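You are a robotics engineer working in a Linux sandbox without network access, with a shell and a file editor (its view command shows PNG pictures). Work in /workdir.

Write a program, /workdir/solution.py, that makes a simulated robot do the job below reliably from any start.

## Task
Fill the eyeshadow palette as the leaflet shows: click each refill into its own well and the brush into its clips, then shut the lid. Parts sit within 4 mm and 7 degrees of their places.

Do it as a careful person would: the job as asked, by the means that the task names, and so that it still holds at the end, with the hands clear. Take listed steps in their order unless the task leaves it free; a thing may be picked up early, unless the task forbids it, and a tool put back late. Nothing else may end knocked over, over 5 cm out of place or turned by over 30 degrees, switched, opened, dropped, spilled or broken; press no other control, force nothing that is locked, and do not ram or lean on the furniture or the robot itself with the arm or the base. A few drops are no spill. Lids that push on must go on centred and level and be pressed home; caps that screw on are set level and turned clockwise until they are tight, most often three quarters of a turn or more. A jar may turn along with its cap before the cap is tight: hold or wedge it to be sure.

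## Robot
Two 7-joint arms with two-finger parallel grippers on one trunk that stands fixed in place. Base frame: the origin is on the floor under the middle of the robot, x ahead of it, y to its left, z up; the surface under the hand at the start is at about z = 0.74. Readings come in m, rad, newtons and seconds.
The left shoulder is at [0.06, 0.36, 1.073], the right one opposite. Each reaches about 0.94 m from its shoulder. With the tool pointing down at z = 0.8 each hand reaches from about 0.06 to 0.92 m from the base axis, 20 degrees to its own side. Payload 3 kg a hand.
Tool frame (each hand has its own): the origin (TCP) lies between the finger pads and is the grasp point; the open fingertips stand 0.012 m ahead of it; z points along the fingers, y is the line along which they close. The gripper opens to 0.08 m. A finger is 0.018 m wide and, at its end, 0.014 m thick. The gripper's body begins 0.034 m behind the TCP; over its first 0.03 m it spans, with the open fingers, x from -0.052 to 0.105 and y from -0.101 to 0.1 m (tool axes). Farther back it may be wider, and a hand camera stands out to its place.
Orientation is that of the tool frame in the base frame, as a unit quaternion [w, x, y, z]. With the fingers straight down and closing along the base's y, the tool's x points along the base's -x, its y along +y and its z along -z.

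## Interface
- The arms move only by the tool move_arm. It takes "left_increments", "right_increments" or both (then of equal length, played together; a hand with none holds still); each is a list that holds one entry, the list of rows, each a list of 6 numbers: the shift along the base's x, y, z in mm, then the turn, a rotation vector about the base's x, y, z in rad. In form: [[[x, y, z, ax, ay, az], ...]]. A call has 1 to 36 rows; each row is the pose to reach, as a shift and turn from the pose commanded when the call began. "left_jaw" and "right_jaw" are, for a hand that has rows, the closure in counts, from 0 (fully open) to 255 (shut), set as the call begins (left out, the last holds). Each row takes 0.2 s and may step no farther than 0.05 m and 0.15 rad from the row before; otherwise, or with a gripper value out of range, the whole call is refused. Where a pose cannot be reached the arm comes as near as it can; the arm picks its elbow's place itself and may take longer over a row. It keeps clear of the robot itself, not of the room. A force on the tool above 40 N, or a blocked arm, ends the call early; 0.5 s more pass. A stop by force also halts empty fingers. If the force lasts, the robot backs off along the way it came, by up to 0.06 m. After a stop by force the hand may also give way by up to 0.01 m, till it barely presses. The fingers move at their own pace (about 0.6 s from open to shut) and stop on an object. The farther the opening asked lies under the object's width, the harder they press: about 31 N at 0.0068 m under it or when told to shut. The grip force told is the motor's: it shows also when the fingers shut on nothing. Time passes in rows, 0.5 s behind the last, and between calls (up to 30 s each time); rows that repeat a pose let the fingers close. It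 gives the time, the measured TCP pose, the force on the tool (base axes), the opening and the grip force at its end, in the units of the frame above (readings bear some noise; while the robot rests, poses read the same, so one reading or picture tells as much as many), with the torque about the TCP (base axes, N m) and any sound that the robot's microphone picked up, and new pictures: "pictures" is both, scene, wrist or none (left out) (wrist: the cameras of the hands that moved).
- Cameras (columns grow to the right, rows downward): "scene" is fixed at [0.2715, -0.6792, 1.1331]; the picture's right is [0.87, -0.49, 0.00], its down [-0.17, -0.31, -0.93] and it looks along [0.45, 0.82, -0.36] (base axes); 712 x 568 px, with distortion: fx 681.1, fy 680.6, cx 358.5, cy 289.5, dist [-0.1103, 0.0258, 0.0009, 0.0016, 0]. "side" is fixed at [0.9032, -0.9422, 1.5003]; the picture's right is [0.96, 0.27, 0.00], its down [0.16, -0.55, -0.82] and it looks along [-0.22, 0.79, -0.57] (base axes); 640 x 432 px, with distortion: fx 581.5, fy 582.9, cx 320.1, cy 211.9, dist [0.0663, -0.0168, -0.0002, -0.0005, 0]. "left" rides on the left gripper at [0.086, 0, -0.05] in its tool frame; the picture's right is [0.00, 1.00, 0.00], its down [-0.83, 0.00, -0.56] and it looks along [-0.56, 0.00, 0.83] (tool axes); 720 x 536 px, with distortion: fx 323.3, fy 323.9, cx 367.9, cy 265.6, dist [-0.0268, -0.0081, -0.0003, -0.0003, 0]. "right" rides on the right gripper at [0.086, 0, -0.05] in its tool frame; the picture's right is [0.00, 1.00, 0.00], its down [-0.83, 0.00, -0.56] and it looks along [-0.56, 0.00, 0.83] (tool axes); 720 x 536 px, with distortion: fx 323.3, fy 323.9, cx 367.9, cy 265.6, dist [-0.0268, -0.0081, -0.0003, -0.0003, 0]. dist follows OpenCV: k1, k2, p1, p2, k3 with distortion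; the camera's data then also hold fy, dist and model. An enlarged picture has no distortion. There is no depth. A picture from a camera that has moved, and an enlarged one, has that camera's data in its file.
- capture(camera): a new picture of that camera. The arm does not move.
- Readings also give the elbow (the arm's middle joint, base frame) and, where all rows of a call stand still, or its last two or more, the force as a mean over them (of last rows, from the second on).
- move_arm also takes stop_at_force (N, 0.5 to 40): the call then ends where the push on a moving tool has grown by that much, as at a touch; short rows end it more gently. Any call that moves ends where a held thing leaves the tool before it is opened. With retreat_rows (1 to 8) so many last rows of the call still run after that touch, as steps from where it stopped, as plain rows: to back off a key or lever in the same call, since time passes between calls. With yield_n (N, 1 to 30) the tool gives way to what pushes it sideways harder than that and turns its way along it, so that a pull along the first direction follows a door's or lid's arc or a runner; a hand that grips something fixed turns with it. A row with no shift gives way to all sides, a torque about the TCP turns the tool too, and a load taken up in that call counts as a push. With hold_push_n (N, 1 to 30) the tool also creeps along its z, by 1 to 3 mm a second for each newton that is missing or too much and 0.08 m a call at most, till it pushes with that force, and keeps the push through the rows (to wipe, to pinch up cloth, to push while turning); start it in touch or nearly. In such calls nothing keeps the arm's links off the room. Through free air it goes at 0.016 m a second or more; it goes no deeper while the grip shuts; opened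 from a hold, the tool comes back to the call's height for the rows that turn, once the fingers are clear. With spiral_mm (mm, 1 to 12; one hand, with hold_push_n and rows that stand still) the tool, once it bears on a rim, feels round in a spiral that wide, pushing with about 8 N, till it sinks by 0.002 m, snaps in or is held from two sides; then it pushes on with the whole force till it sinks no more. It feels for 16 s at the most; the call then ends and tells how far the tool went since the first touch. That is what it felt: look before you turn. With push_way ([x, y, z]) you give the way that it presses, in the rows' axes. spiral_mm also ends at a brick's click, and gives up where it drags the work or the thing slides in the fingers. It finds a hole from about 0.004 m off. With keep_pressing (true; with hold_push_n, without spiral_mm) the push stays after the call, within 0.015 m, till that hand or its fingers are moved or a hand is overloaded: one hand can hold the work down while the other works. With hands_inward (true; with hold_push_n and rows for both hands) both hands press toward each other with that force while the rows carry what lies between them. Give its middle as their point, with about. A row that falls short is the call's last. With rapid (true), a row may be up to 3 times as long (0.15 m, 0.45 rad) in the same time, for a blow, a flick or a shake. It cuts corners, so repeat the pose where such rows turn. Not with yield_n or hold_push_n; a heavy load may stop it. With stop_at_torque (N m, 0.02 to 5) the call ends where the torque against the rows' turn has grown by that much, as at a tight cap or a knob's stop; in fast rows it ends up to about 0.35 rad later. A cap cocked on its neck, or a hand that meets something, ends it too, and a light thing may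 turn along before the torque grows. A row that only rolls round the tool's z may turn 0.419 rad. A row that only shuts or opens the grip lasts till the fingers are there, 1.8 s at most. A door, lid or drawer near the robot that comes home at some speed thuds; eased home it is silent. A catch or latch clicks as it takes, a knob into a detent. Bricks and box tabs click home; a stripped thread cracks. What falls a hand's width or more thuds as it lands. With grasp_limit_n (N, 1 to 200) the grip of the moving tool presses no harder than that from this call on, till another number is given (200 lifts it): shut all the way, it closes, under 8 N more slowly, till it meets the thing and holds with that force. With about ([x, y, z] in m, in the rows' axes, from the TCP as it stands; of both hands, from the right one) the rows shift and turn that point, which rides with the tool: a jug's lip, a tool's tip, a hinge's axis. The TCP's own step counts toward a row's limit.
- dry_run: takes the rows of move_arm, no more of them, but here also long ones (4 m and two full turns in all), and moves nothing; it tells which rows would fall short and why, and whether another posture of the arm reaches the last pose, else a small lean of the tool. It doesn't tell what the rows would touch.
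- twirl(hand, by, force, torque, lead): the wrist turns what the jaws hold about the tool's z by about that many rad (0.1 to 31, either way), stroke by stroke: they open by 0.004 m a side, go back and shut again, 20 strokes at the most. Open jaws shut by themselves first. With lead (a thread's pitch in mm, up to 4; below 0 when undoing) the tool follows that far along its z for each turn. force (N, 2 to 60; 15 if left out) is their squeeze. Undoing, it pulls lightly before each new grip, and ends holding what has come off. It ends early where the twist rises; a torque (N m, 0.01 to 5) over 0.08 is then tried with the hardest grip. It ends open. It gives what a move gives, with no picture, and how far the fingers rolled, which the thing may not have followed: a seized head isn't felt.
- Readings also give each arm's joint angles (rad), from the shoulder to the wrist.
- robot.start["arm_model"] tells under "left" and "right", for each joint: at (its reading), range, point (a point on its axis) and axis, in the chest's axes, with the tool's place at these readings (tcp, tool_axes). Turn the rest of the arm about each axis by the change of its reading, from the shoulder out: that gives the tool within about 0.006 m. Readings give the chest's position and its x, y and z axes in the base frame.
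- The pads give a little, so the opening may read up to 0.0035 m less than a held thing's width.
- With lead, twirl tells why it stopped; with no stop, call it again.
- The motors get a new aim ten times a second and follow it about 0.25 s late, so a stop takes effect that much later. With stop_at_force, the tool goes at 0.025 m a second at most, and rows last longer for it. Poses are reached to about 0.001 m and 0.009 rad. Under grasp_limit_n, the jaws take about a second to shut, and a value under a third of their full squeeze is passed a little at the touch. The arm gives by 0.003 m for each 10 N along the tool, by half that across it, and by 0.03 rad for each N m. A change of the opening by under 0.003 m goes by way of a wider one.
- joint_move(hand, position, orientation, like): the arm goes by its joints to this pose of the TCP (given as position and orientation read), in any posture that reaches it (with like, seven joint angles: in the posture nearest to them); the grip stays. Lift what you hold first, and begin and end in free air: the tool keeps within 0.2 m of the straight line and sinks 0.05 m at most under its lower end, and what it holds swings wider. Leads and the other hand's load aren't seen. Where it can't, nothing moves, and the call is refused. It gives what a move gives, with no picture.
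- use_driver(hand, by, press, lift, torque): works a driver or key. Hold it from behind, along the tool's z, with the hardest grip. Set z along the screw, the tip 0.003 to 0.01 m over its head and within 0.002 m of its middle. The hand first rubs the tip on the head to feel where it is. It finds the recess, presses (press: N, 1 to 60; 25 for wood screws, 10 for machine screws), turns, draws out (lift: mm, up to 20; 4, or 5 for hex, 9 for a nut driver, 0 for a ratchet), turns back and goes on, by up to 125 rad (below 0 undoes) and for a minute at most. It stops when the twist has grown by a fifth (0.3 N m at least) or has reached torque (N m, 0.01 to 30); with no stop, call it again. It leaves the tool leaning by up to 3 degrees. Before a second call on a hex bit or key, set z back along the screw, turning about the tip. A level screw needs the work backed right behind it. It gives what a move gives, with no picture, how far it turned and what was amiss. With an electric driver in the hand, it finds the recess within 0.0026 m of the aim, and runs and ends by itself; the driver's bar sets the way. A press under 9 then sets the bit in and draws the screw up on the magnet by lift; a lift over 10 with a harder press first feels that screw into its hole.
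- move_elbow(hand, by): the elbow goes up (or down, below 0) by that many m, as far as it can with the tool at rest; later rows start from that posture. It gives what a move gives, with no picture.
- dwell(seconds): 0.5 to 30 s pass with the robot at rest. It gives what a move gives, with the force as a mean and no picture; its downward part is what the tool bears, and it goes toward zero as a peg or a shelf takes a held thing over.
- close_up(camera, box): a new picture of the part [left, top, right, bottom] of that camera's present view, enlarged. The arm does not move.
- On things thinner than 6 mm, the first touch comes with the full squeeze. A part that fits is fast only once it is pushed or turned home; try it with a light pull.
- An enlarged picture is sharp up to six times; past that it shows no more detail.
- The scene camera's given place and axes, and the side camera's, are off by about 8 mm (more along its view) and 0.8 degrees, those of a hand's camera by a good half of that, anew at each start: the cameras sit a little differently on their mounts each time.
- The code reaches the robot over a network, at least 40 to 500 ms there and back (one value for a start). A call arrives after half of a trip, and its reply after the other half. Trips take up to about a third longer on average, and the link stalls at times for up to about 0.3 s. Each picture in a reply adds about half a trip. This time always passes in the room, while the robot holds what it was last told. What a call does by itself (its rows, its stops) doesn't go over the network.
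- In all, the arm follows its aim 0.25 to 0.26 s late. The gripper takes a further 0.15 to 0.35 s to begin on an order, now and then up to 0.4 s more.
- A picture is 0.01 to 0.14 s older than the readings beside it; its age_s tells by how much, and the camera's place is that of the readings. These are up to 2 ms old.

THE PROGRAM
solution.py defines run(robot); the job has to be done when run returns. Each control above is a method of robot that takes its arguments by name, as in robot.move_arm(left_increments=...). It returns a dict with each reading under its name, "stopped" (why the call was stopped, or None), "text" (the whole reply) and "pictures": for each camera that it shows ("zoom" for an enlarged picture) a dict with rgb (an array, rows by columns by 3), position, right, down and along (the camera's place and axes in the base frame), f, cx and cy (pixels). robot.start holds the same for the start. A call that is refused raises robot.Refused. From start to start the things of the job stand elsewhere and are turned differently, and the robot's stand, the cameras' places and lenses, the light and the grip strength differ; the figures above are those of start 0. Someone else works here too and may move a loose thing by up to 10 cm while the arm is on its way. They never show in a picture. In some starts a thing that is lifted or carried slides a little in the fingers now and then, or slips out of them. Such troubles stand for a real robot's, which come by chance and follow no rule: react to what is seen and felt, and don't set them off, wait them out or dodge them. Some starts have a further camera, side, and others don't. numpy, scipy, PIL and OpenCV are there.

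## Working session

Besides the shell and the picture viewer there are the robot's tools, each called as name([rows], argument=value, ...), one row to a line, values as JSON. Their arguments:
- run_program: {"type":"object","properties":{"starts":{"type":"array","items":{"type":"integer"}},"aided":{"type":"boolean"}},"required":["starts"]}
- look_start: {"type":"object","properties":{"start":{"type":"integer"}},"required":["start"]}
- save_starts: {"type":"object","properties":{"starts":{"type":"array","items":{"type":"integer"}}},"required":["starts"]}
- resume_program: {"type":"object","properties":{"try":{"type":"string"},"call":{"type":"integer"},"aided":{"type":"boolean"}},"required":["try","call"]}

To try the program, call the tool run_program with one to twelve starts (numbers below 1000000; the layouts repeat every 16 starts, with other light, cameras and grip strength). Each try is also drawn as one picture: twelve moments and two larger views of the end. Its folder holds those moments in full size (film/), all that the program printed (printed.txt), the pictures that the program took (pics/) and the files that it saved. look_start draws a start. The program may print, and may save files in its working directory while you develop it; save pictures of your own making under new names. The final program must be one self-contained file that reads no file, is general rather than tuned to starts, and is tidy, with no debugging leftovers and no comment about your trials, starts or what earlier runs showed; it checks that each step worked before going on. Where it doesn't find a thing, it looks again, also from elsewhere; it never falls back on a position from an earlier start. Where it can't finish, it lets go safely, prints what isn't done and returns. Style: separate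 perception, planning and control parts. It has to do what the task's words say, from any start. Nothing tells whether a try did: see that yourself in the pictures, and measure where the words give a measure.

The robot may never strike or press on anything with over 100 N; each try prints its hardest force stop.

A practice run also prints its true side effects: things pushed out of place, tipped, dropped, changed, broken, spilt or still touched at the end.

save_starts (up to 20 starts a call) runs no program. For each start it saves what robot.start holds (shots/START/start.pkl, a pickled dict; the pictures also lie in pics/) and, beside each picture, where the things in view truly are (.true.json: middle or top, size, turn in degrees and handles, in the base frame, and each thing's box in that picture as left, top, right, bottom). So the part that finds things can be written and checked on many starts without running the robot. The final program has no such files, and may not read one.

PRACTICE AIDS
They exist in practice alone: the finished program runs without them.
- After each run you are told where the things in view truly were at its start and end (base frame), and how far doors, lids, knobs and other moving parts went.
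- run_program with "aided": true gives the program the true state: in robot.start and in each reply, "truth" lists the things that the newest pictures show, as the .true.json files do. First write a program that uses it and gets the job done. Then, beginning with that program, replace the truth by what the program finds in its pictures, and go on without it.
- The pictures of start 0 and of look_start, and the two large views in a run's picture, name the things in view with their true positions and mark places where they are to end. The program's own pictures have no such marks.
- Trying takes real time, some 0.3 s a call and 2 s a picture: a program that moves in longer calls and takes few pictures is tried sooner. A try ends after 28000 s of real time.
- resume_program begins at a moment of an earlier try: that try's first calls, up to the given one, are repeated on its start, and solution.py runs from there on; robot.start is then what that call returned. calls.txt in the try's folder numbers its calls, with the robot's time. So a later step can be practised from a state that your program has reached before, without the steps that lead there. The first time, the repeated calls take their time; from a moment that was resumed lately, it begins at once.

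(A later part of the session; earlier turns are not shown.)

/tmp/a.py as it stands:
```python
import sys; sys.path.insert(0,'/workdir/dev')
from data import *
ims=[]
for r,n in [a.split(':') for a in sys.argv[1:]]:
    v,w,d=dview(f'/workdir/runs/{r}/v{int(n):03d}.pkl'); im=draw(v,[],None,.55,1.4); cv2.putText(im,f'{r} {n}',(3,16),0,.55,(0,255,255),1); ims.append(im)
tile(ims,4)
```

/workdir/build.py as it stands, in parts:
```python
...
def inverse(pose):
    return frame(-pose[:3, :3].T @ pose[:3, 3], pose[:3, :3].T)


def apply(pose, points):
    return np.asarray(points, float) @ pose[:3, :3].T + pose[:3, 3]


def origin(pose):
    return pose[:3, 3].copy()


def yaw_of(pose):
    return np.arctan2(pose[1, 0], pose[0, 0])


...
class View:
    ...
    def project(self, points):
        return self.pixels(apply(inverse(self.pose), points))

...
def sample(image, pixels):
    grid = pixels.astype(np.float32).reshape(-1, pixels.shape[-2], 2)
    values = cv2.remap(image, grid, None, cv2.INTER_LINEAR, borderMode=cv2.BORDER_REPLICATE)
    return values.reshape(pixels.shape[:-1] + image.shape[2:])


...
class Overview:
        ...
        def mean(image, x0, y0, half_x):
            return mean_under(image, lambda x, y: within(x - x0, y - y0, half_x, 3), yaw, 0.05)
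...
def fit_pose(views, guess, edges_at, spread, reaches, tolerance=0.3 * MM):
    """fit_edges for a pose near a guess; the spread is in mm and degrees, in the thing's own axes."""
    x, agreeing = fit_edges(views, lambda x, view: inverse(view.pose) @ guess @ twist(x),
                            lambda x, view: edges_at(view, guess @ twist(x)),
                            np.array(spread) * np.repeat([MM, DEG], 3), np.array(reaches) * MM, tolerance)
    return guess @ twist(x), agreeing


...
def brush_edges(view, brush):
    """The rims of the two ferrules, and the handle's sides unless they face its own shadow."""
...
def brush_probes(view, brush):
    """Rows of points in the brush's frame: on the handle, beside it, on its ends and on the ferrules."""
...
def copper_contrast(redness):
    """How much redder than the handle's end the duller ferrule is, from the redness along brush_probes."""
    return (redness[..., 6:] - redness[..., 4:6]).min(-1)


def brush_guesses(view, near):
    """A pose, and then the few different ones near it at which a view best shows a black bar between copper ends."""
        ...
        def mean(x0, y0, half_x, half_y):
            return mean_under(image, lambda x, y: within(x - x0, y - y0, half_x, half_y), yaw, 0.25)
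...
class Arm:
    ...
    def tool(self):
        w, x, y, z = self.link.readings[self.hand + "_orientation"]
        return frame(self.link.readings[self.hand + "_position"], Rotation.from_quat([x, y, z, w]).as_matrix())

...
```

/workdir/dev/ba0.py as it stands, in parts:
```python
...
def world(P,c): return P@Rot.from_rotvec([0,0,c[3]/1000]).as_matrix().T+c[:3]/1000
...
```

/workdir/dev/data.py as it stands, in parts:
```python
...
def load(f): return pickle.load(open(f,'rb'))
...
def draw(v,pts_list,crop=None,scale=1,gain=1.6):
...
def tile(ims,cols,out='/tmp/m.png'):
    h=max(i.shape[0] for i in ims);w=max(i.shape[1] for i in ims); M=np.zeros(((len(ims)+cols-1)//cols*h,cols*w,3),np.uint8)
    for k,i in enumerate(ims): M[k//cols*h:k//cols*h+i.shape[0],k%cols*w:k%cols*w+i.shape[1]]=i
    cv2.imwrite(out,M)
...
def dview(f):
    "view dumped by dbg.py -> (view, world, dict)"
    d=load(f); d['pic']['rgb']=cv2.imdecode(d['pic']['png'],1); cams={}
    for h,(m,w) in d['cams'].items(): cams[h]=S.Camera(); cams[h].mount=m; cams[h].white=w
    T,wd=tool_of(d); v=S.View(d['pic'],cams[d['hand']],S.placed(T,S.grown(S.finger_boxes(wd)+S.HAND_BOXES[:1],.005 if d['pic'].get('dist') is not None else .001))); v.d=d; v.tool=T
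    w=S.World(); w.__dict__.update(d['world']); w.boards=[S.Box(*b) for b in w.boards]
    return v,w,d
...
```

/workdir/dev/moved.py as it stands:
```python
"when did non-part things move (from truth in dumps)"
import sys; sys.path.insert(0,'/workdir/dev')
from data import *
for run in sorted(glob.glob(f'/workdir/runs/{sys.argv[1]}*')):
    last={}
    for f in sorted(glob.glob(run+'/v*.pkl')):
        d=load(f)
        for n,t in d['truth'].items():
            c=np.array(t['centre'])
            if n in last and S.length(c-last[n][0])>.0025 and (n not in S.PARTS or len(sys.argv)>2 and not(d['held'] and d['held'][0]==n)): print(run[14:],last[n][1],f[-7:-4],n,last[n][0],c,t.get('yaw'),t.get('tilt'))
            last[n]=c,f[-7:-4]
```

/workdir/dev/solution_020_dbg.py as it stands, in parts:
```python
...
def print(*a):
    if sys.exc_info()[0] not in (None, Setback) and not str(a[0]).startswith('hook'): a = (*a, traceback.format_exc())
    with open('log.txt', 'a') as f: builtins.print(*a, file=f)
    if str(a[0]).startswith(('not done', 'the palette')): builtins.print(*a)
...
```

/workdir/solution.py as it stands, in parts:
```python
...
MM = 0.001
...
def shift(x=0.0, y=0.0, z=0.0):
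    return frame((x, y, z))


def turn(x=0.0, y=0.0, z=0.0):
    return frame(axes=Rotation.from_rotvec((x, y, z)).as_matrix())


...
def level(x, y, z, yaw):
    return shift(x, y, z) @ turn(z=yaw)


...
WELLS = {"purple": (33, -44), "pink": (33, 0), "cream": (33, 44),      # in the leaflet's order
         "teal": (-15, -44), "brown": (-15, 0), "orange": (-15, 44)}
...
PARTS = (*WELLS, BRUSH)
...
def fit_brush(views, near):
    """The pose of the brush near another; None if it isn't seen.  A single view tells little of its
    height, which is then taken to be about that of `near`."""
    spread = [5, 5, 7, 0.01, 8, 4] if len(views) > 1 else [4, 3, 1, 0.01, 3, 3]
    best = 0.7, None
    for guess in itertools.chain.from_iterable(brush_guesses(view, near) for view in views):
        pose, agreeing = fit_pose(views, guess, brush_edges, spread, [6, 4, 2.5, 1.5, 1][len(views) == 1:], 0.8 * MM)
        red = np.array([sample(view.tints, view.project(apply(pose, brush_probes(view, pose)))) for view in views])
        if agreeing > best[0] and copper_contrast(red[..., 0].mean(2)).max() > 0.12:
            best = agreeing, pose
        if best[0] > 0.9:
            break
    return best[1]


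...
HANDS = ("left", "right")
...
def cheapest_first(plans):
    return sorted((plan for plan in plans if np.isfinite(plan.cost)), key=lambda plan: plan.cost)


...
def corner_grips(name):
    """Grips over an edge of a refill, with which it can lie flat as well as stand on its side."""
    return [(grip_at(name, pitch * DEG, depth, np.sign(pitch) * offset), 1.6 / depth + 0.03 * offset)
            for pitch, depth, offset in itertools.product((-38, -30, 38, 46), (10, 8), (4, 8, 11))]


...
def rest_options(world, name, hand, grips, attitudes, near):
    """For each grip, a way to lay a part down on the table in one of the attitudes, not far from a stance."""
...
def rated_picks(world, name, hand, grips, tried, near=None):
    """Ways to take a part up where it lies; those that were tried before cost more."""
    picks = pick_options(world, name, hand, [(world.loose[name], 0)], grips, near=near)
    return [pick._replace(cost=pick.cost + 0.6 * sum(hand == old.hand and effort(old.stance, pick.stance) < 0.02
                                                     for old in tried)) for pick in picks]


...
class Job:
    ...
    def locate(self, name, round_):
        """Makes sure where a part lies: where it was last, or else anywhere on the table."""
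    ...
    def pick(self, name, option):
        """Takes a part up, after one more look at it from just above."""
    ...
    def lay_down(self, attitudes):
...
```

View /workdir/runs/020_start40/film.png

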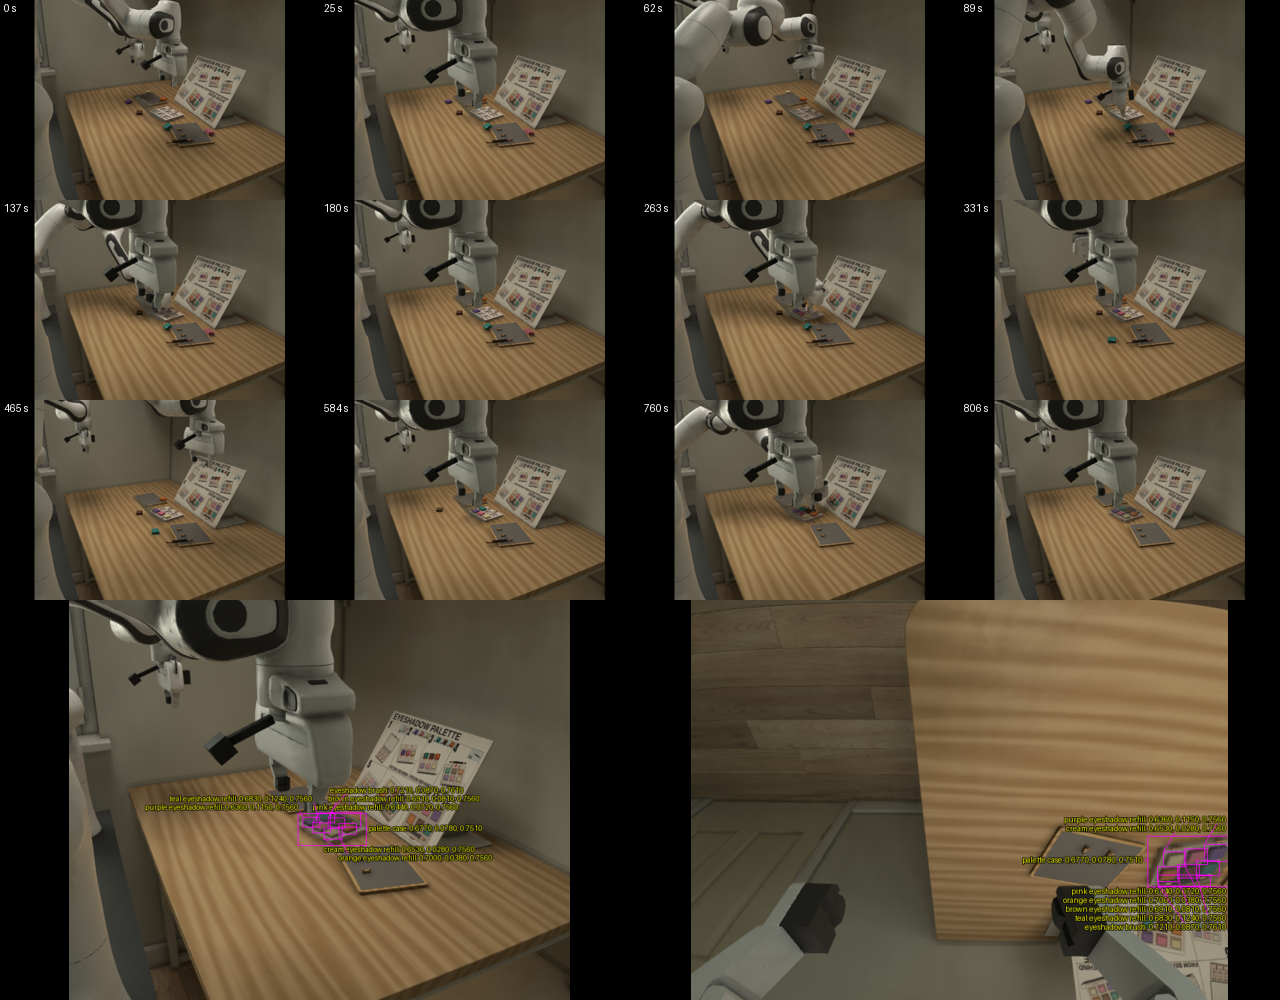

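```bash
cd /workdir; grep -v twist runs/020_start35/log.txt | sed -n '55,110p' | cut -c1-170; echo ======; grep -v twist runs/020_start45/log.txt | sed -n '80,105p' | cut -c1-170; echo =====;  grep -v twist runs/020_start40/log.txt | sed -n '40,95p' | cut -c1-170
```

```text
  aim 173 grip[ 1.6 -0.6 15.5] p2.5 miss [-0.3   0.52 20.17] [ 2.7 -0.8  0.4] drop 5.3
  aim 176 grip[ 0.1 -0.5 15.1] p0.4 miss [-0.28 -1.61  1.41] [-2.3  0.3 -0.2] drop 5.3
  aim 178 grip[ 0.7 -0.5 14.7] p1.6 miss [-0.56  0.96 -0.79] [ 1.3  0.1 -0.2] drop 5.8
  aim 180 grip[ 0.2 -0.7 15.6] p2.5 miss [ 0.66 -0.38 -0.7 ] [ 1.1 -0.4  0.7] drop 5.3
  aim 182 grip[ 0.7 -0.4 14.9] p1.5 miss [-0.17 -0.3   0.1 ] [-1.2  0.3 -0.2] drop 5.8
  before press [-0.07 -0.09  1.1 ] 0.9
   call 188 move_arm stopped in row 9 (left hand): F; the commanded p ['heard: snap']
  press True 0.7755 [-0.2, 0.0, 1.0]
done: putting in the brown
 pick 189 orange left grip[ 1.3  0.  16.7] p-16.0 [ 0.66  0.28  0.76 -0.28  0.14 -2.05] 1.32
setback: the orange lies otherwise than expected
 examine 196 orange 1 [656.7 279.8 746.8] tilt 0.2 yaw 153 [0.657, 0.28, 0.747]
 pick 196 orange left grip[ 0.   0.  14.8] p-0.0 [ 0.66  0.28  0.76 -0.    0.   -0.46] 0.63
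  held w 0.0305 [657.3 280.1 746.4] tilt 0.4 yaw 154
  aim 204 grip[ 0.6  0.2 15.3] p-0.2 miss [ 0.55  0.7  20.96] [ 0.1  0.1 -0.5] drop 5.3
  aim 207 grip[ 0.6  0.3 15.5] p-1.6 miss [-0.17 -0.28 -0.36] [-0.2  1.5  0.8] drop 5.3
  before press [1.37 0.29 0.16] 0.2
   call 213 move_arm stopped in row 7 (left hand): F; the commanded p ['heard: snap']
  press True 0.7754 [0.7, 0.1, 0.4]
done: putting in the orange
 stroke 216 left 0.09 [ 0.65  0.09  0.85 -0.02 -1.05 -0.01] [ 0.71  0.09  0.83 -0.01 -0.35 -0.01]
  swept 217 [ 712.9    85.    831.2    -8.21 -357.87  -12.19] [-0.9, -1.4, 0.9] 0.0164 0.1
  swept 219 [  652.7     86.2    846.4    -18.97 -1049.8    -16.18] [0.4, -0.9, -2.6] 0.0025 13.7
 pick 221 brush left grip[41.4  7.3  9. ] p-0.0 [0.77 0.07 0.75 0.   0.01 0.14] 1.87
  held w 0.0096 [729.6  74.  744.7] tilt 0.9 yaw -2
 lay 230 1
setback: no free path for the left hand
 lay 230 7
 examine 245 brush 1 [728.5  67.5 746. ] tilt 0.6 yaw 7 [0.729, 0.067, 0.745]
 pick 245 brush left grip[23.  0.  8.] p-0.0 [ 0.75  0.07  0.75 -0.01 -0.01  0.12] 1.07
  held w 0.0095 [728.1  67.6 745.9] tilt 0.4 yaw 6
 lay 252 1
 examine 264 brush 1 [449.6 119.8 745.5] tilt 0.1 yaw -0 [0.45, 0.12, 0.745]
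 stroke 266 left 0.09 [ 0.65  0.09  0.85 -0.01 -0.88 -0.01] [ 0.71  0.09  0.83 -0.   -0.18 -0.01]
  swept 267 [ 714.5    85.4   832.8    -5.11 -184.19  -12.05] [1.0, -0.3, 0.2] 0.0165 0.0
  swept 268 [ 652.8    86.1   847.7   -13.92 -875.31  -17.66] [-0.1, 0.3, -0.7] 0.0165 0.1
 pick 270 brush left grip[0. 0. 9.] p-0.0 [ 0.45  0.12  0.75 -0.    0.   -3.14] 0.62
  held w 0.0092 [449.2 120.  745.5] tilt 0.2 yaw -0
  aim 279 grip[ 0.2 -0.5  9. ] p-0.0 miss [ 0.35 -0.86 19.51] [ 0.1 -0.2 -0.1] drop 6.0
  aim 282 grip[ 0.3 -0.1  9. ] p-0.1 miss [ 0.    0.13 -0.54] [-0.3  0.2 -0.2] drop 6.0
  before press [ 0.85 -0.16 -0.13] 0.2
   call 288 move_arm stopped in row 5 (left hand): F; the commanded p ['heard: snap']
  press True 0.779 [-0.4, -1.1, 2.6]
done: putting in the brush
 case 291 [603.3 155.8 754.2] tilt 0.3 yaw -1 [0.604, 0.156, 0.751]
 stroke 295 left 0.0 [ 0.77  0.15  0.82  0.   -0.   -0.02] [ 0.56  0.16  0.78  0.   -0.   -0.02]
   call 298 move_arm None ['heard: click']
  swept 298 [558.7  156.5  789.1    2.03   3.99 -14.  ] [-0.6, -0.8, 0.3] 0.0 29.8
  press True 0.783 [0.6, -0.2, 0.4]
done: shutting the lid
the palette is filled and shut
======
  aim 235 grip[ 1.5 -0.1 14.3] p-0.6 miss [ 0.35 -0.06  0.18] [-0.1 -0.5 -0. ] drop 5.8
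  before press [0.3  0.77 0.63] 0.4
   call 241 move_arm stopped in row 9 (left hand): F; the commanded p ['heard: snap']
  press True 0.7755 [-0.3, 0.4, 1.2]
done: putting in the orange
 pick 242 brush right grip[-10.8   0.   14.1] p-16.0 [ 0.87 -0.22  0.76  0.09 -0.23  0.98] 1.78
  held w 0.0101 [ 877.6 -206.3  746.9] tilt 4.0 yaw 55
setback: the brush is not seen between the fingers
 lay 254 7
 examine 263 brush 1 [511.8  31.4 744. ] tilt 0.3 yaw -0 [0.511, 0.031, 0.746]
 pick 263 brush right grip[0. 0. 9.] p-0.0 [ 0.51  0.03  0.75 -0.    0.    3.14] 0.71
  held w 0.0097 [511.4  30.7 744.1] tilt 0.3 yaw -0
  aim 274 grip[-0.7 -0.2  9. ] p-0.1 miss [ 2.06  1.53 20.31] [ 0.   0.2 -0.5] drop 6.0
  aim 277 grip[-0.4 -0.2  9. ] p-0.3 miss [-0.21 -0.02  0.87] [ 0.   0.3 -0.1] drop 6.0
  before press [ 0.04  0.37 -0.03] 0.1
   call 283 move_arm stopped in row 5 (right hand): F; the commanded  ['heard: snap']
  press True 0.7789 [0.0, 0.2, 0.5]
done: putting in the brush
 case 286 [682.4 -37.6 753. ] tilt 0.3 yaw -96 [0.682, -0.038, 0.751]
 stroke 290 right 0.0 [ 0.66 -0.2   0.82  0.   -0.    1.46] [ 0.69  0.01  0.78  0.   -0.    1.46]
   call 293 move_arm None ['heard: click']
  swept 293 [ 687.7     8.    788.5     4.31    1.18 1460.43] [1.3, -0.5, 0.0] 0.0 20.8
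  press True 0.7831 [-0.4, -0.5, 0.9]
done: shutting the lid
the palette is filled and shut
=====
 examine 145 teal 1 None [0.499, -0.135, 0.747]
 examine 162 teal 2 [ 499.3 -135.7  746.1] tilt 0.4 yaw -28 [0.499, -0.135, 0.747]
 pick 162 teal left grip[ 0.  0. 10.] p-0.0 [ 0.5  -0.14  0.76 -0.   -0.   -3.64] 0.19
  held w 0.0313 [ 497.9 -134.8  747.2] tilt 0.3 yaw -28
   call 171 move_arm stopped in row 13 (left hand): the held thing left the tool; the commanded pose is now the measured  ['heard: thud']
setback: the left arm was stopped: stopped in row 13 (left hand): the held thing left the tool; the commanded pose is now the measured one
 examine 184 teal 1 None [0.544, -0.073, 0.747]
 examine 201 teal 2 [544.7 -73.4 746.9] tilt 0.5 yaw -19 [0.544, -0.073, 0.747]
 pick 201 teal right grip[ 0.5  0.  15.8] p-8.0 [ 0.54 -0.07  0.76  0.12 -0.04  1.23] 0.66
  held w 0.0311 [544.7 -72.4 745.6] tilt 0.2 yaw -19
  aim 212 grip[ 1.9 -0.5 15.6] p8.2 miss [-0.12  1.31 21.39] [0.5 0.2 0.1] drop 5.3
  aim 215 grip[ 2.  -0.5 15.2] p8.1 miss [1.42 0.12 0.36] [-0.2 -0.1  0.6] drop 5.8
  aim 217 grip[ 2.3 -0.4 15.7] p8.3 miss [-1.2   0.62  0.93] [-0.1  0.1 -0.2] drop 5.3
  aim 219 grip[ 2.2 -0.2 15.3] p8.3 miss [ 0.18  0.19 -1.42] [-0.  -0.3  0.5] drop 5.8
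  before press [ 4.87 -2.74  0.28] 1.2
   call 225 move_arm stopped in row 7 (right hand): F; the commanded  ['heard: snap']
  press True 0.7772 [0.4, 0.6, 0.7]
done: putting in the teal
 pick 226 brown right grip[-3.1  0.  15.7] p40.0 [ 0.55  0.16  0.76 -0.27 -0.65  2.75] 1.42
  held w 0.0313 [561.2 155.6 745.7] tilt 0.4 yaw -23
 lay 234 1
 examine 241 brown 1 [479.3 240.8 745.8] tilt 0.5 yaw 150 [0.48, 0.24, 0.747]
 pick 241 brown left grip[ 0.   0.  14.8] p-0.0 [ 0.48  0.24  0.76 -0.    0.01 -2.09] 0.4
setback: the brown is no longer where it was
 examine 259 brown 2 [480.6 184.8 747. ] tilt 0.3 yaw -31 [0.481, 0.185, 0.747]
 pick 259 brown left grip[ 0.   0.  14.8] p-0.0 [ 0.48  0.18  0.76 -0.    0.   -0.54] 0.4
  held w 0.0311 [479.6 185.5 747.7] tilt 3.5 yaw 59
  aim 269 grip[-0.5 -0.1 14.5] p1.3 miss [-0.33 -0.64 18.27] [-0.5 -1.1 -0.1] drop 5.3
  aim 272 grip[-0.7 -0.1 14.9] p1.8 miss [-0.7  -0.07 -0.29] [ 0.1 -0.5 -0.1] drop 5.3
  aim 274 grip[-0.9 -0.3 14.6] p1.8 miss [ 0.11  0.18 -0.52] [-0.2 -0.   0.2] drop 5.3
  before press [-0.15  0.05  0.95] 0.4
   call 280 move_arm stopped in row 10 (left hand): F; the commanded  ['heard: snap']
  press True 0.7754 [-1.1, 0.9, 0.4]
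done: putting in the brown
 pick 281 orange left grip[ 0.   0.  14.8] p-0.0 [ 0.76  0.26  0.77 -0.    0.01 -2.49] 0.39
  held w 0.0311 [755.8 260.  755.7] tilt 0.7 yaw 127
  aim 290 grip[ 0.8  0.1 14.5] p-0.5 miss [-1.55 -0.25 19.8 ] [ 0.6  0.5 -0.4] drop 5.3
  aim 293 grip[ 0.7  0.1 14.1] p-0.5 miss [0.25 1.71 0.13] [ 0.1 -0.4  0.3] drop 5.3
  aim 295 grip[ 0.9  0.2 14.6] p-0.4 miss [-0.11 -0.88 -0.32] [-0.3  0.3 -0.2] drop 5.3
  aim 297 grip[ 0.8  0.2 14.4] p-0.5 miss [-0.28  0.05 -0.05] [ 0.3  0.1 -0.2] drop 5.3
  before press [ 1.62 -0.1   0.41] 0.2
   call 307 move_arm stopped in row 7 (left hand): F; the commanded p ['heard: snap']
  press True 0.7756 [0.2, 0.4, 0.9]
done: putting in the orange
 pick 308 brush left grip[0. 0. 9.] p-0.0 [ 0.59 -0.2   0.76  0.    0.01 -0.25] 0.94
  held w 0.0099 [ 592.4 -203.9  753.8] tilt 0.6 yaw 165
  aim 320 grip[-1.5 -0.4  8.9] p-0.3 miss [ 0.8   0.68 21.76] [ 0.2  0.2 -0.1] drop 6.0
  aim 323 grip[-1.6 -0.6  8.8] p-0.2 miss [ 0.01  0.11 -0.2 ] [-0.2 -0.2  0.2] drop 6.5
  before press [-1.68  0.08 -0.09] 0.2
   call 329 move_arm stopped in row 8 (left hand): F; the commanded p ['heard: snap']
  press True 0.7789 [-0.9, -0.6, 1.3]
done: putting in the brush
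 case 332 [676.4  77.9 754.8] tilt 0.1 yaw -169 [0.677, 0.078, 0.751]
 stroke 336 left 0.0 [ 0.52  0.05  0.82  0.   -0.   -2.94] [ 0.72  0.09  0.78  0.   -0.   -2.94]
   call 339 move_arm None ['heard: click']
  swept 339 [  719.8     86.4    790.2      3.78     2.39 -2943.25] [-0.3, -0.1, -1.7] 0.0003 15.8
```

```bash
cd /workdir; python3 dev/moved.py 020; grep -v twist runs/020_start40/log.txt | sed -n '34,39p' | cut -c1-170; python3 - <<'EOF'
import sys; sys.path.insert(0,'/workdir/dev')
from data import *
for f in sorted(glob.glob('runs/020_start40/v2[0-4]*.pkl')):
    d=load(f); t=d['truth']; print(f[-7:-4],t['palette case']['centre'],t['palette case']['yaw'],t['teal']['centre'],t['teal']['tilt'],(d['world']['case'][:3,3]*1000).round(1), d['reading']['right_grip_width'])
EOF
sed -n '217,224p' runs/020_start40/calls.txt | cut -c1-200; python3 /tmp/a.py 020_start40:219 020_start40:222 020_start45:251 020_start45:252 2>&1 | tail -1; ls runs/020_start45/v25*
```

```text
020_start34 130 148 palette lid [0.637 0.212 0.797] [0.612 0.184 0.817] None None
020_start34 161 171 palette lid [0.612 0.184 0.817] [0.637 0.211 0.798] None None
020_start35 210 226 palette lid [0.711 0.154 0.797] [0.675 0.154 0.816] None None
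020_start35 264 273 palette lid [0.675 0.154 0.816] [0.71  0.154 0.798] None None
020_start39 103 119 palette lid [0.603 0.199 0.797] [0.613 0.162 0.817] None None
020_start39 130 142 palette lid [0.613 0.162 0.817] [0.603 0.199 0.797] None None
020_start40 155 157 pearl knob [ 0.86  -0.037  1.418] [ 0.92  -0.037  1.418] -90.0 0
020_start40 189 192 pearl knob [ 0.92  -0.037  1.418] [ 0.86  -0.037  1.418] -90.0 0
020_start40 219 222 palette case [0.68  0.078 0.751] [0.677 0.078 0.751] 101.0 0
020_start40 219 222 palette lid [0.574 0.06  0.797] [0.571 0.057 0.797] None None
  press True 0.7756 [-0.3, -0.3, 0.6]
done: putting in the cream
 pick 126 teal left grip[-3.1  0.  15.7] p40.0 [ 0.61 -0.06  0.77 -0.03  0.27 -0.13] 1.26
  held w 0.0312 [610.7 -64.5 752.9] tilt 25.3 yaw -5
   call 138 move_arm stopped in row 20 (left hand): the held thing left the tool; the commanded pose is now the measured  ['heard: thud']
setback: the left arm was stopped: stopped in row 20 (left hand): the held thing left the tool; the commanded pose is now the measured one
201 [0.68, 0.078, 0.751] 99.0 [0.544, -0.073, 0.747] 0 [680.1  77.8 753.9] 0.0797
204 [0.68, 0.078, 0.751] 99.0 [0.544, -0.073, 0.747] 0 [680.1  77.8 753.9] 0.0421
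212 [0.68, 0.078, 0.751] 99.0 [0.688, 0.123, 0.783] 0 [680.1  77.8 753.9] 0.0311
215 [0.68, 0.078, 0.751] 99.0 [0.686, 0.123, 0.762] 0 [680.3  78.1 753.2] 0.0311
217 [0.68, 0.078, 0.751] 99.0 [0.689, 0.123, 0.762] 0 [680.5  78.  753.7] 0.0311
219 [0.68, 0.078, 0.751] 99.0 [0.688, 0.124, 0.76] 0 [680.4  77.8 753.3] 0.0311
222 [0.677, 0.078, 0.751] 101.0 [0.683, 0.124, 0.757] 0 [680.2  77.9 753.5] 0.0372
230 [0.677, 0.078, 0.751] 101.0 [0.683, 0.124, 0.756] 0 [680.2  77.9 753.5] 0.0423
241 [0.677, 0.078, 0.751] 101.0 [0.683, 0.124, 0.756] 0 [680.2  77.9 753.5] 0.0799
245 [0.677, 0.078, 0.751] 101.0 [0.683, 0.124, 0.756] 0 [680.2  77.9 753.5] 0.0799
247 [0.677, 0.078, 0.751] 101.0 [0.683, 0.124, 0.756] 0 [680.2  77.9 753.5] 0.0799
249 [0.677, 0.078, 0.751] 101.0 [0.683, 0.124, 0.756] 0 [680.2  77.9 753.5] 0.0799
217 522.0 s close_up
218 523.2 s move_arm
219 523.3 s close_up
220 524.6 s move_arm
221 527.1 s move_arm
222 527.2 s close_up
223 534.5 s move_arm
224 536.3 s move_arm
FileNotFoundError: [Errno 2] No such file or directory: '/workdir/runs/020_start45/v251.pkl'
runs/020_start45/v254.pkl
```

```bash
cd /workdir; ls runs/020_start45/v2[45]*; cat > /tmp/t3.py <<'EOF'
import sys; sys.path.insert(0,'/workdir/dev')
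from data import *
v,w,d=dview('/workdir/runs/020_start45/v254.pkl'); near=v.tool@d['held'][1]; print(d['truth']['brush'], S.origin(near), np.degrees(S.yaw_of(near)), near[2,0])
import itertools
for g in S.brush_guesses(v,near):
    p,a=S.fit_pose([v],g,S.brush_edges,[4,3,1,.01,3,3],[4,2.5,1.5,1],.8*S.MM); red=S.sample(v.tints,v.project(S.apply(p,S.brush_probes(v,p))))
    print(a,S.origin(p),p[2,0],S.copper_contrast(red[None][...,0].mean(2)),(S.inverse(v.tool)@p)[:3,3])
tile([draw(v,[(S.apply(near,np.concatenate([e.points for e in S.brush_edges(v,near)])),(0,255,0))],None,1,1.6)],1)
EOF
python3 /tmp/t3.py
```

```text
runs/020_start45/v246.pkl
runs/020_start45/v254.pkl
{'name': 'eyeshadow brush', 'centre': [0.687, 0.007, 0.787], 'size': [0.116, 0.011, 0.011], 'yaw': 174.0, 'tilt': 56, 'foot_top_z': [0.776, 0.798]} [0.686 0.007 0.786] -6.386283401799884 0.00015020683744126063
0.9523809523809523 [0.686 0.008 0.786] -0.05400677438587576 [0.105] [-0.011  0.001  0.014]
0.0 [ 0.709 -0.008  0.786] 0.00015020683744126063 [0.009] [-0.034 -0.012  0.021]
0.0 [0.704 0.02  0.786] -0.00011304769849442307 [-0.012] [-0.027  0.015  0.019]
0.0 [ 0.703 -0.006  0.786] 0.0002377348557139464 [0.002] [-0.028 -0.011  0.019]
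0.0 [0.698 0.02  0.788] 0.15632231435946892 [0.025] [-0.021  0.015  0.015]
```

View /tmp/m.png

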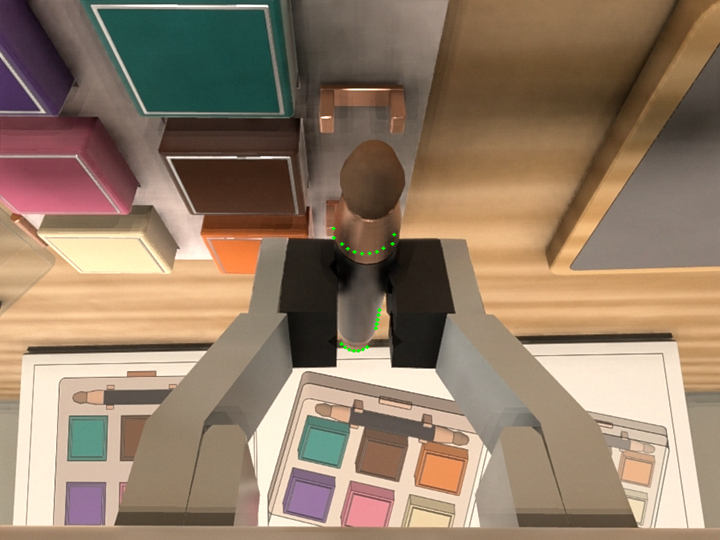

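```bash
cd /workdir; cat mk.sh; cat > /tmp/e.py <<'EOF'
import sys; sys.path.insert(0,'/workdir/dev'); from ed import *
sub('v','''    spread = [5, 5, 7, 0.01, 8, 4] if len(views) > 1 else [4, 3, 1, 0.01, 3, 3]
''','''    spread, reaches, least_copper = (([5, 5, 7, 0.01, 8, 4], [6, 4, 2.5, 1.5, 1], 0.12) if len(views) > 1
                                     else ([4, 3, 1, 0.01, 3, 3], [4, 2.5, 1.5, 1], 0.08))
''')
sub('v',"[6, 4, 2.5, 1.5, 1][len(views) == 1:], 0.8 * MM)","reaches, 0.8 * MM)")
sub('v',".max() > 0.12:",".max() > least_copper:")
EOF
python3 /tmp/e.py
cat > dev/m_stress.py <<'EOF'

# ---- stress: flip refills on purpose, and spoil the belief about the case
_fill = Job.fill
ST = dict(done=set(), rng=None)
def _flip(job, name, steps):
    w = job.world
    for k in range(steps):
        job.locate(name, 1)
        if k == 0: grips, att = corner_grips(name), [(turn(y=s * np.pi / 2), 0) for s in (-1, 1)]
        else: grips, att = [(g @ turn(x=np.pi), c) for g, c in corner_grips(name)], [(turn(x=np.pi), 0)]
        best = np.inf, None
        for hand in HANDS:
            picks = cheapest_first(rated_picks(w, name, hand, grips, []))
            if picks:
                for p, q in zip(picks, rest_options(w, name, hand, [p.grip for p in picks], att, picks[0].stance)):
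                    if p.cost + q.cost < best[0]: best = p.cost + q.cost, p
        if best[1] is None: print('STRESS cannot flip', name, k); return
        job.pick(name, best[1]); job.lay_down(att)
    print('STRESS flipped', name, steps); w.loose[name] = shift(0.01, 0.01) @ level(*origin(w.loose[name])[:2], w.table + .01, 0); job.picks[name].clear()
def fill(job, name, attempt):
    if ST['rng'] is None:
        r = ST['rng'] = np.random.default_rng(int(abs(job.link.robot.start['left_position'][0]) * 1e4)); ST['names'] = list(r.permutation(list(WELLS))); ST['case'] = PARTS[r.integers(0, 7)]
    if name not in ST['done']:
        ST['done'].add(name)
        if name in ST['names'][:2]: _flip(job, name, 1 + ST['names'].index(name))
        if name == ST['case']:
            r = ST['rng']; a = r.uniform(0, 7); d = r.uniform(.02, .09)
            job.world.case = shift(d * np.cos(a), d * np.sin(a)) @ job.world.case @ turn(z=r.uniform(-.3, .3)); print('STRESS case', name, d, a)
    _fill(job, name, attempt)
Job.fill = fill
EOF
sh mk.sh d; cat dev/m_stress.py >> solution.py; python3 -c "import solution"
```

```text
cat src/[0-9]_*.py > build.py
[ "$1" = s ] && cp build.py solution.py
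[ "$1" = d ] && cat build.py dev/dbg.py > solution.py
true
```

run_program(starts=[16,17,21,22,25,26,27,28], aided=true)

```text
start 16: the program ran to its end; ended at 662 s after 268 calls; force stops 0; side effects: none; picture: runs/021_start16/film.png
truly, at the start (base frame, m): palette case middle [0.621, -0.036, 0.751], turned 126.0 degrees; cream eyeshadow refill middle [0.626, 0.088, 0.747], turned -5.0 degrees; pink eyeshadow refill middle [0.807, -0.014, 0.747], turned 12.0 degrees; purple eyeshadow refill middle [0.782, 0.054, 0.747], turned -84.0 degrees; orange eyeshadow refill middle [0.757, 0.114, 0.747], turned -42.0 degrees; brown eyeshadow refill middle [0.731, 0.217, 0.752], turned -86.0 degrees; teal eyeshadow refill middle [0.745, -0.242, 0.756], turned -48.0 degrees; eyeshadow brush middle [0.673, -0.238, 0.754], turned -46.0 degrees; refill board middle [0.637, 0.234, 0.744], turned -119.0 degrees; palette lid middle [0.534, -0.1, 0.797], turned to 125.0 degrees (shut 0.0, open 125.0); brush board middle [0.67, -0.301, 0.75], turned -119.0 degrees
truly, at the end (base frame, m): palette case middle [0.621, -0.036, 0.751], turned 126.0 degrees; cream eyeshadow refill middle [0.62, -0.091, 0.756], turned -54.0 degrees; pink eyeshadow refill middle [0.594, -0.056, 0.756], turned -144.0 degrees; purple eyeshadow refill middle [0.569, -0.02, 0.756], turned 126.0 degrees; orange eyeshadow refill middle [0.659, -0.063, 0.756], turned -54.0 degrees; brown eyeshadow refill middle [0.633, -0.027, 0.756], turned -54.0 degrees; teal eyeshadow refill middle [0.607, 0.008, 0.756], turned 36.0 degrees; eyeshadow brush middle [0.657, -0.01, 0.761], turned -54.0 degrees
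truly, parts that move: palette lid turns from 0 (shut) to 125 (open) degrees: 125 at the start, -0 to 125 on the way, -0 at the end
the palette is filled and shut

start 17: the program ran to its end; ended at 647 s after 294 calls; force stops 0; side effects: none; picture: runs/021_start17/film.png
truly, at the start (base frame, m): palette case middle [0.649, -0.025, 0.751], turned -90.0 degrees; cream eyeshadow refill middle [0.491, 0.053, 0.747], turned -9.0 degrees; pink eyeshadow refill middle [0.749, -0.155, 0.756], turned 42.0 degrees; purple eyeshadow refill middle [0.589, 0.224, 0.753], turned -6.0 degrees; orange eyeshadow refill middle [0.781, 0.357, 0.747], turned -99.0 degrees; brown eyeshadow refill middle [0.676, 0.388, 0.747], turned -176.0 degrees; teal eyeshadow refill middle [0.699, -0.274, 0.756], turned -63.0 degrees; eyeshadow brush middle [0.541, -0.209, 0.745], turned -49.0 degrees; refill board middle [0.673, 0.255, 0.744], turned -90.0 degrees; brush board middle [0.691, -0.219, 0.75], turned -92.0 degrees; palette lid middle [0.756, -0.025, 0.797], turned to 125.0 degrees (shut 0.0, open 125.0)
truly, at the end (base frame, m): palette case middle [0.65, -0.024, 0.751], turned -90.0 degrees; cream eyeshadow refill middle [0.682, 0.02, 0.756], turned 0.0 degrees; pink eyeshadow refill middle [0.683, -0.024, 0.756], turned 0.0 degrees; purple eyeshadow refill middle [0.683, -0.068, 0.756], turned 0.0 degrees; orange eyeshadow refill middle [0.634, 0.02, 0.756], turned -90.0 degrees; brown eyeshadow refill middle [0.635, -0.024, 0.756], turned -180.0 degrees; teal eyeshadow refill middle [0.635, -0.068, 0.756], turned 0.0 degrees; eyeshadow brush middle [0.605, -0.024, 0.761], turned -90.0 degrees
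truly, parts that move: palette lid turns from 0 (shut) to 125 (open) degrees: 125 at the start, -0 to 125 on the way, -0 at the end
the palette is filled and shut

start 21: the program ran to its end; ended at 525 s after 260 calls; force stops 0; side effects: none; picture: runs/021_start21/film.png
truly, at the start (base frame, m): palette case middle [0.661, -0.056, 0.751], turned -82.0 degrees; cream eyeshadow refill middle [0.695, 0.189, 0.756], turned -74.0 degrees; pink eyeshadow refill middle [0.544, -0.307, 0.747], turned 83.0 degrees; purple eyeshadow refill middle [0.639, 0.073, 0.747], turned -9.0 degrees; orange eyeshadow refill middle [0.683, 0.336, 0.747], turned 109.0 degrees; brown eyeshadow refill middle [0.601, 0.215, 0.747], turned 96.0 degrees; teal eyeshadow refill middle [0.688, -0.398, 0.747], turned -22.0 degrees; eyeshadow brush middle [0.725, -0.286, 0.754], turned 4.0 degrees; brush board middle [0.663, -0.26, 0.75], turned -87.0 degrees; refill board middle [0.695, 0.211, 0.744], turned -87.0 degrees; palette lid middle [0.768, -0.041, 0.797], turned to 125.0 degrees (shut 0.0, open 125.0); palette leaflet middle [0.9, 0.064, 0.873], turned -91.0 degrees
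truly, at the end (base frame, m): palette case middle [0.661, -0.057, 0.751], turned -82.0 degrees; cream eyeshadow refill middle [0.687, -0.009, 0.756], turned -82.0 degrees; pink eyeshadow refill middle [0.694, -0.052, 0.756], turned 99.0 degrees; purple eyeshadow refill middle [0.7, -0.096, 0.756], turned -82.0 degrees; orange eyeshadow refill middle [0.64, -0.016, 0.756], turned 98.0 degrees; brown eyeshadow refill middle [0.646, -0.059, 0.756], turned 99.0 degrees; teal eyeshadow refill middle [0.653, -0.103, 0.756], turned -82.0 degrees; eyeshadow brush middle [0.617, -0.064, 0.761], turned -82.0 degrees; refill board middle [0.695, 0.211, 0.744], turned -87.0 degrees; palette lid middle [0.731, -0.047, 0.817], turned to 86.1 degrees (shut 0.0, open 125.0); palette leaflet middle [0.9, 0.064, 0.873], turned -91.0 degrees
truly, parts that move: palette lid turns from 0 (shut) to 125 (open) degrees: 125 at the start, 85.7 to 125 on the way, 86.1 at the end
not done: shutting the lid

start 22: the program ran to its end; ended at 675 s after 293 calls; force stops 0; side effects: none; picture: runs/021_start22/film.png
truly, at the start (base frame, m): palette case middle [0.626, 0.08, 0.751], turned 103.0 degrees; cream eyeshadow refill middle [0.732, 0.277, 0.756], turned -36.0 degrees; pink eyeshadow refill middle [0.635, -0.244, 0.756], turned -96.0 degrees; purple eyeshadow refill middle [0.74, 0.039, 0.747], turned 178.0 degrees; orange eyeshadow refill middle [0.7, 0.212, 0.756], turned -34.0 degrees; brown eyeshadow refill middle [0.615, 0.259, 0.756], turned 100.0 degrees; teal eyeshadow refill middle [0.735, -0.114, 0.747], turned 89.0 degrees; eyeshadow brush middle [0.714, -0.044, 0.745], turned 9.0 degrees; brush board middle [0.585, -0.198, 0.75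], turned -72.0 degrees; palette lid middle [0.521, 0.056, 0.797], turned to 125.0 degrees (shut 0.0, open 125.0); refill board middle [0.672, 0.306, 0.744], turned -84.0 degrees
truly, at the end (base frame, m): palette case middle [0.626, 0.08, 0.751], turned 103.0 degrees; cream eyeshadow refill middle [0.604, 0.03, 0.756], turned -77.0 degrees; pink eyeshadow refill middle [0.594, 0.073, 0.756], turned -77.0 degrees; purple eyeshadow refill middle [0.584, 0.116, 0.756], turned -167.0 degrees; orange eyeshadow refill middle [0.65, 0.041, 0.756], turned 13.0 degrees; brown eyeshadow refill middle [0.641, 0.084, 0.756], turned 102.0 degrees; teal eyeshadow refill middle [0.631, 0.126, 0.756], turned 103.0 degrees; eyeshadow brush middle [0.67, 0.09, 0.761], turned -77.0 degrees; brush board middle [0.585, -0.198, 0.75], turned -72.0 degrees
truly, parts that move: palette lid turns from 0 (shut) to 125 (open) degrees: 125 at the start, -0 to 125 on the way, -0 at the end
the palette is filled and shut

start 25: the program ran to its end; ended at 823 s after 335 calls; force stops 0; side effects: none; picture: runs/021_start25/film.png
truly, at the start (base frame, m): palette case middle [0.708, 0.015, 0.751], turned -91.0 degrees; cream eyeshadow refill middle [0.594, -0.147, 0.747], turned -134.0 degrees; pink eyeshadow refill middle [0.511, -0.129, 0.747], turned 79.0 degrees; purple eyeshadow refill middle [0.706, 0.333, 0.756], turned 156.0 degrees; orange eyeshadow refill middle [0.759, 0.145, 0.752], turned -48.0 degrees; brown eyeshadow refill middle [0.597, 0.084, 0.747], turned -10.0 degrees; teal eyeshadow refill middle [0.697, -0.167, 0.756], turned 11.0 degrees; eyeshadow brush middle [0.74, -0.294, 0.754], turned 98.0 degrees; refill board middle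 [0.704, 0.258, 0.744], turned -112.0 degrees; brush board middle [0.737, -0.262, 0.75], turned -92.0 degrees; palette lid middle [0.816, 0.013, 0.797], turned to 125.0 degrees (shut 0.0, open 125.0); palette leaflet middle [0.94, 0.124, 0.873], turned -95.0 degrees
truly, at the end (base frame, m): palette case middle [0.707, 0.015, 0.751], turned -90.0 degrees; cream eyeshadow refill middle [0.741, 0.059, 0.756], turned -91.0 degrees; pink eyeshadow refill middle [0.74, 0.015, 0.756], turned 90.0 degrees; purple eyeshadow refill middle [0.74, -0.029, 0.756], turned 180.0 degrees; orange eyeshadow refill middle [0.693, 0.059, 0.756], turned -91.0 degrees; brown eyeshadow refill middle [0.692, 0.015, 0.756], turned 0.0 degrees; teal eyeshadow refill middle [0.692, -0.029, 0.756], turned 1.0 degrees; eyeshadow brush middle [0.662, 0.015, 0.761], turned 90.0 degrees
truly, parts that move: palette lid turns from 0 (shut) to 125 (open) degrees: 125 at the start, -0 to 125 on the way, -0 at the end; pink gift box right lid wing turns from 90 (shut) to 0 (open) degrees: 0 at the start, 0 to 0 on the way, 0 at the end; pink gift box lid turns from 90 (shut) to 0 (open) degrees: 0 at the start, 0 to 0 on the way, 0 at the end
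the palette is filled and shut

start 26: the program ran to its end; ended at 1118 s after 434 calls; force stops 0; side effects: none; picture: runs/021_start26/film.png
truly, at the start (base frame, m): palette case middle [0.63, -0.009, 0.751], turned -88.0 degrees; cream eyeshadow refill middle [0.601, 0.294, 0.747], turned -93.0 degrees; pink eyeshadow refill middle [0.575, -0.255, 0.747], turned 125.0 degrees; purple eyeshadow refill middle [0.592, 0.2, 0.752], turned 71.0 degrees; orange eyeshadow refill middle [0.767, 0.294, 0.755], turned -169.0 degrees; brown eyeshadow refill middle [0.704, 0.323, 0.752], turned -41.0 degrees; teal eyeshadow refill middle [0.768, -0.191, 0.747], turned 100.0 degrees; eyeshadow brush middle [0.679, -0.116, 0.745], turned -178.0 degrees; brush board middle [0.673, -0.265, 0.75], turned -90.0 degrees; refill board middle [0.685, 0.209, 0.744], turned -104.0 degrees; palette lid middle [0.738, -0.006, 0.797], turned to 125.0 degrees (shut 0.0, open 125.0); palette leaflet middle [0.902, -0.065, 0.873], turned -89.0 degrees
truly, at the end (base frame, m): palette case middle [0.63, -0.009, 0.751], turned -88.0 degrees; cream eyeshadow refill middle [0.662, 0.036, 0.756], turned -89.0 degrees; pink eyeshadow refill middle [0.663, -0.008, 0.756], turned 91.0 degrees; purple eyeshadow refill middle [0.664, -0.052, 0.756], turned 92.0 degrees; orange eyeshadow refill middle [0.767, 0.295, 0.755], turned -169.0 degrees; brown eyeshadow refill middle [0.555, 0.167, 0.756], turned -32.0 degrees; teal eyeshadow refill middle [0.616, -0.053, 0.756], turned 92.0 degrees; eyeshadow brush middle [0.679, -0.116, 0.745], turned -178.0 degrees
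truly, parts that move: palette lid turns from 0 (shut) to 125 (open) degrees: 125 at the start, 125 to 125 on the way, 125 at the end
not done: putting in the brown, putting in the orange, putting in the brush, shutting the lid

start 27: the program ran to its end; ended at 621 s after 267 calls; force stops 0; side effects: none; picture: runs/021_start27/film.png
truly, at the start (base frame, m): palette case middle [0.547, 0.043, 0.751], turned 168.0 degrees; cream eyeshadow refill middle [0.73, 0.17, 0.747], turned -100.0 degrees; pink eyeshadow refill middle [0.668, 0.093, 0.747], turned -121.0 degrees; purple eyeshadow refill middle [0.715, 0.391, 0.756], turned -166.0 degrees; orange eyeshadow refill middle [0.656, 0.229, 0.756], turned 87.0 degrees; brown eyeshadow refill middle [0.489, 0.231, 0.747], turned -10.0 degrees; teal eyeshadow refill middle [0.606, -0.256, 0.754], turned 129.0 degrees; eyeshadow brush middle [0.74, -0.036, 0.746], turned 161.0 degrees; palette lid middle [0.525, -0.062, 0.797], turned to 125.0 degrees (shut 0.0, open 125.0); brush board middle [0.687, -0.208, 0.75], turned -89.0 degrees; refill board middle [0.688, 0.319, 0.744], turned -86.0 degrees; palette leaflet middle [0.897, 0.029, 0.873], turned -86.0 degrees
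truly, at the end (base frame, m): palette case middle [0.547, 0.042, 0.751], turned 168.0 degrees; cream eyeshadow refill middle [0.583, 0.001, 0.756], turned 169.0 degrees; pink eyeshadow refill middle [0.54, 0.01, 0.756], turned -102.0 degrees; purple eyeshadow refill middle [0.497, 0.019, 0.756], turned 168.0 degrees; orange eyeshadow refill middle [0.594, 0.048, 0.756], turned 78.0 degrees; brown eyeshadow refill middle [0.551, 0.057, 0.756], turned -12.0 degrees; teal eyeshadow refill middle [0.507, 0.066, 0.756], turned 78.0 degrees; eyeshadow brush middle [0.557, 0.086, 0.761], turned 168.0 degrees
truly, parts that move: palette lid turns from 0 (shut) to 125 (open) degrees: 125 at the start, -0 to 125 on the way, -0 at the end
the palette is filled and shut

start 28: the program ran to its end; ended at 472 s after 218 calls; force stops 0; side effects: none; picture: runs/021_start28/film.png
truly, at the start (base frame, m): palette case middle [0.628, 0.199, 0.751], turned -159.0 degrees; cream eyeshadow refill middle [0.697, 0.368, 0.756], turned 124.0 degrees; pink eyeshadow refill middle [0.646, -0.088, 0.756], turned -139.0 degrees; purple eyeshadow refill middle [0.778, 0.488, 0.752], turned -82.0 degrees; orange eyeshadow refill middle [0.563, 0.073, 0.747], turned -75.0 degrees; brown eyeshadow refill middle [0.482, 0.333, 0.747], turned 72.0 degrees; teal eyeshadow refill middle [0.736, -0.096, 0.756], turned 65.0 degrees; eyeshadow brush middle [0.548, -0.148, 0.748], turned 34.0 degrees; palette lid middle [0.666, 0.099, 0.797], turned to 125.0 degrees (shut 0.0, open 125.0); refill board middle [0.681, 0.423, 0.744], turned -97.0 degrees; brush board middle [0.662, -0.081, 0.75], turned -71.0 degrees; palette leaflet middle [0.894, 0.211, 0.873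], turned -94.0 degrees
truly, at the end (base frame, m): palette case middle [0.628, 0.199, 0.751], turned -159.0 degrees; cream eyeshadow refill middle [0.492, 0.216, 0.747], turned 51.0 degrees; pink eyeshadow refill middle [0.639, 0.168, 0.756], turned -159.0 degrees; purple eyeshadow refill middle [0.598, 0.152, 0.756], turned -69.0 degrees; orange eyeshadow refill middle [0.563, 0.073, 0.747], turned -75.0 degrees; brown eyeshadow refill middle [0.482, 0.333, 0.747], turned 72.0 degrees; teal eyeshadow refill middle [0.736, -0.096, 0.756], turned 65.0 degrees; eyeshadow brush middle [0.548, -0.148, 0.748], turned 34.0 degrees; brush board middle [0.662, -0.081, 0.75], turned -71.0 degrees; palette lid middle [0.666, 0.099, 0.797], turned to 125.0 degrees (shut 0.0, open 125.0); refill board middle [0.681, 0.423, 0.744], turned -97.0 degrees
truly, parts that move: palette lid turns from 0 (shut) to 125 (open) degrees: 125 at the start, 125 to 125 on the way, 125 at the end
not done: putting in the cream, putting in the teal, putting in the brown, putting in the orange, putting in the brush, shutting the lid
```

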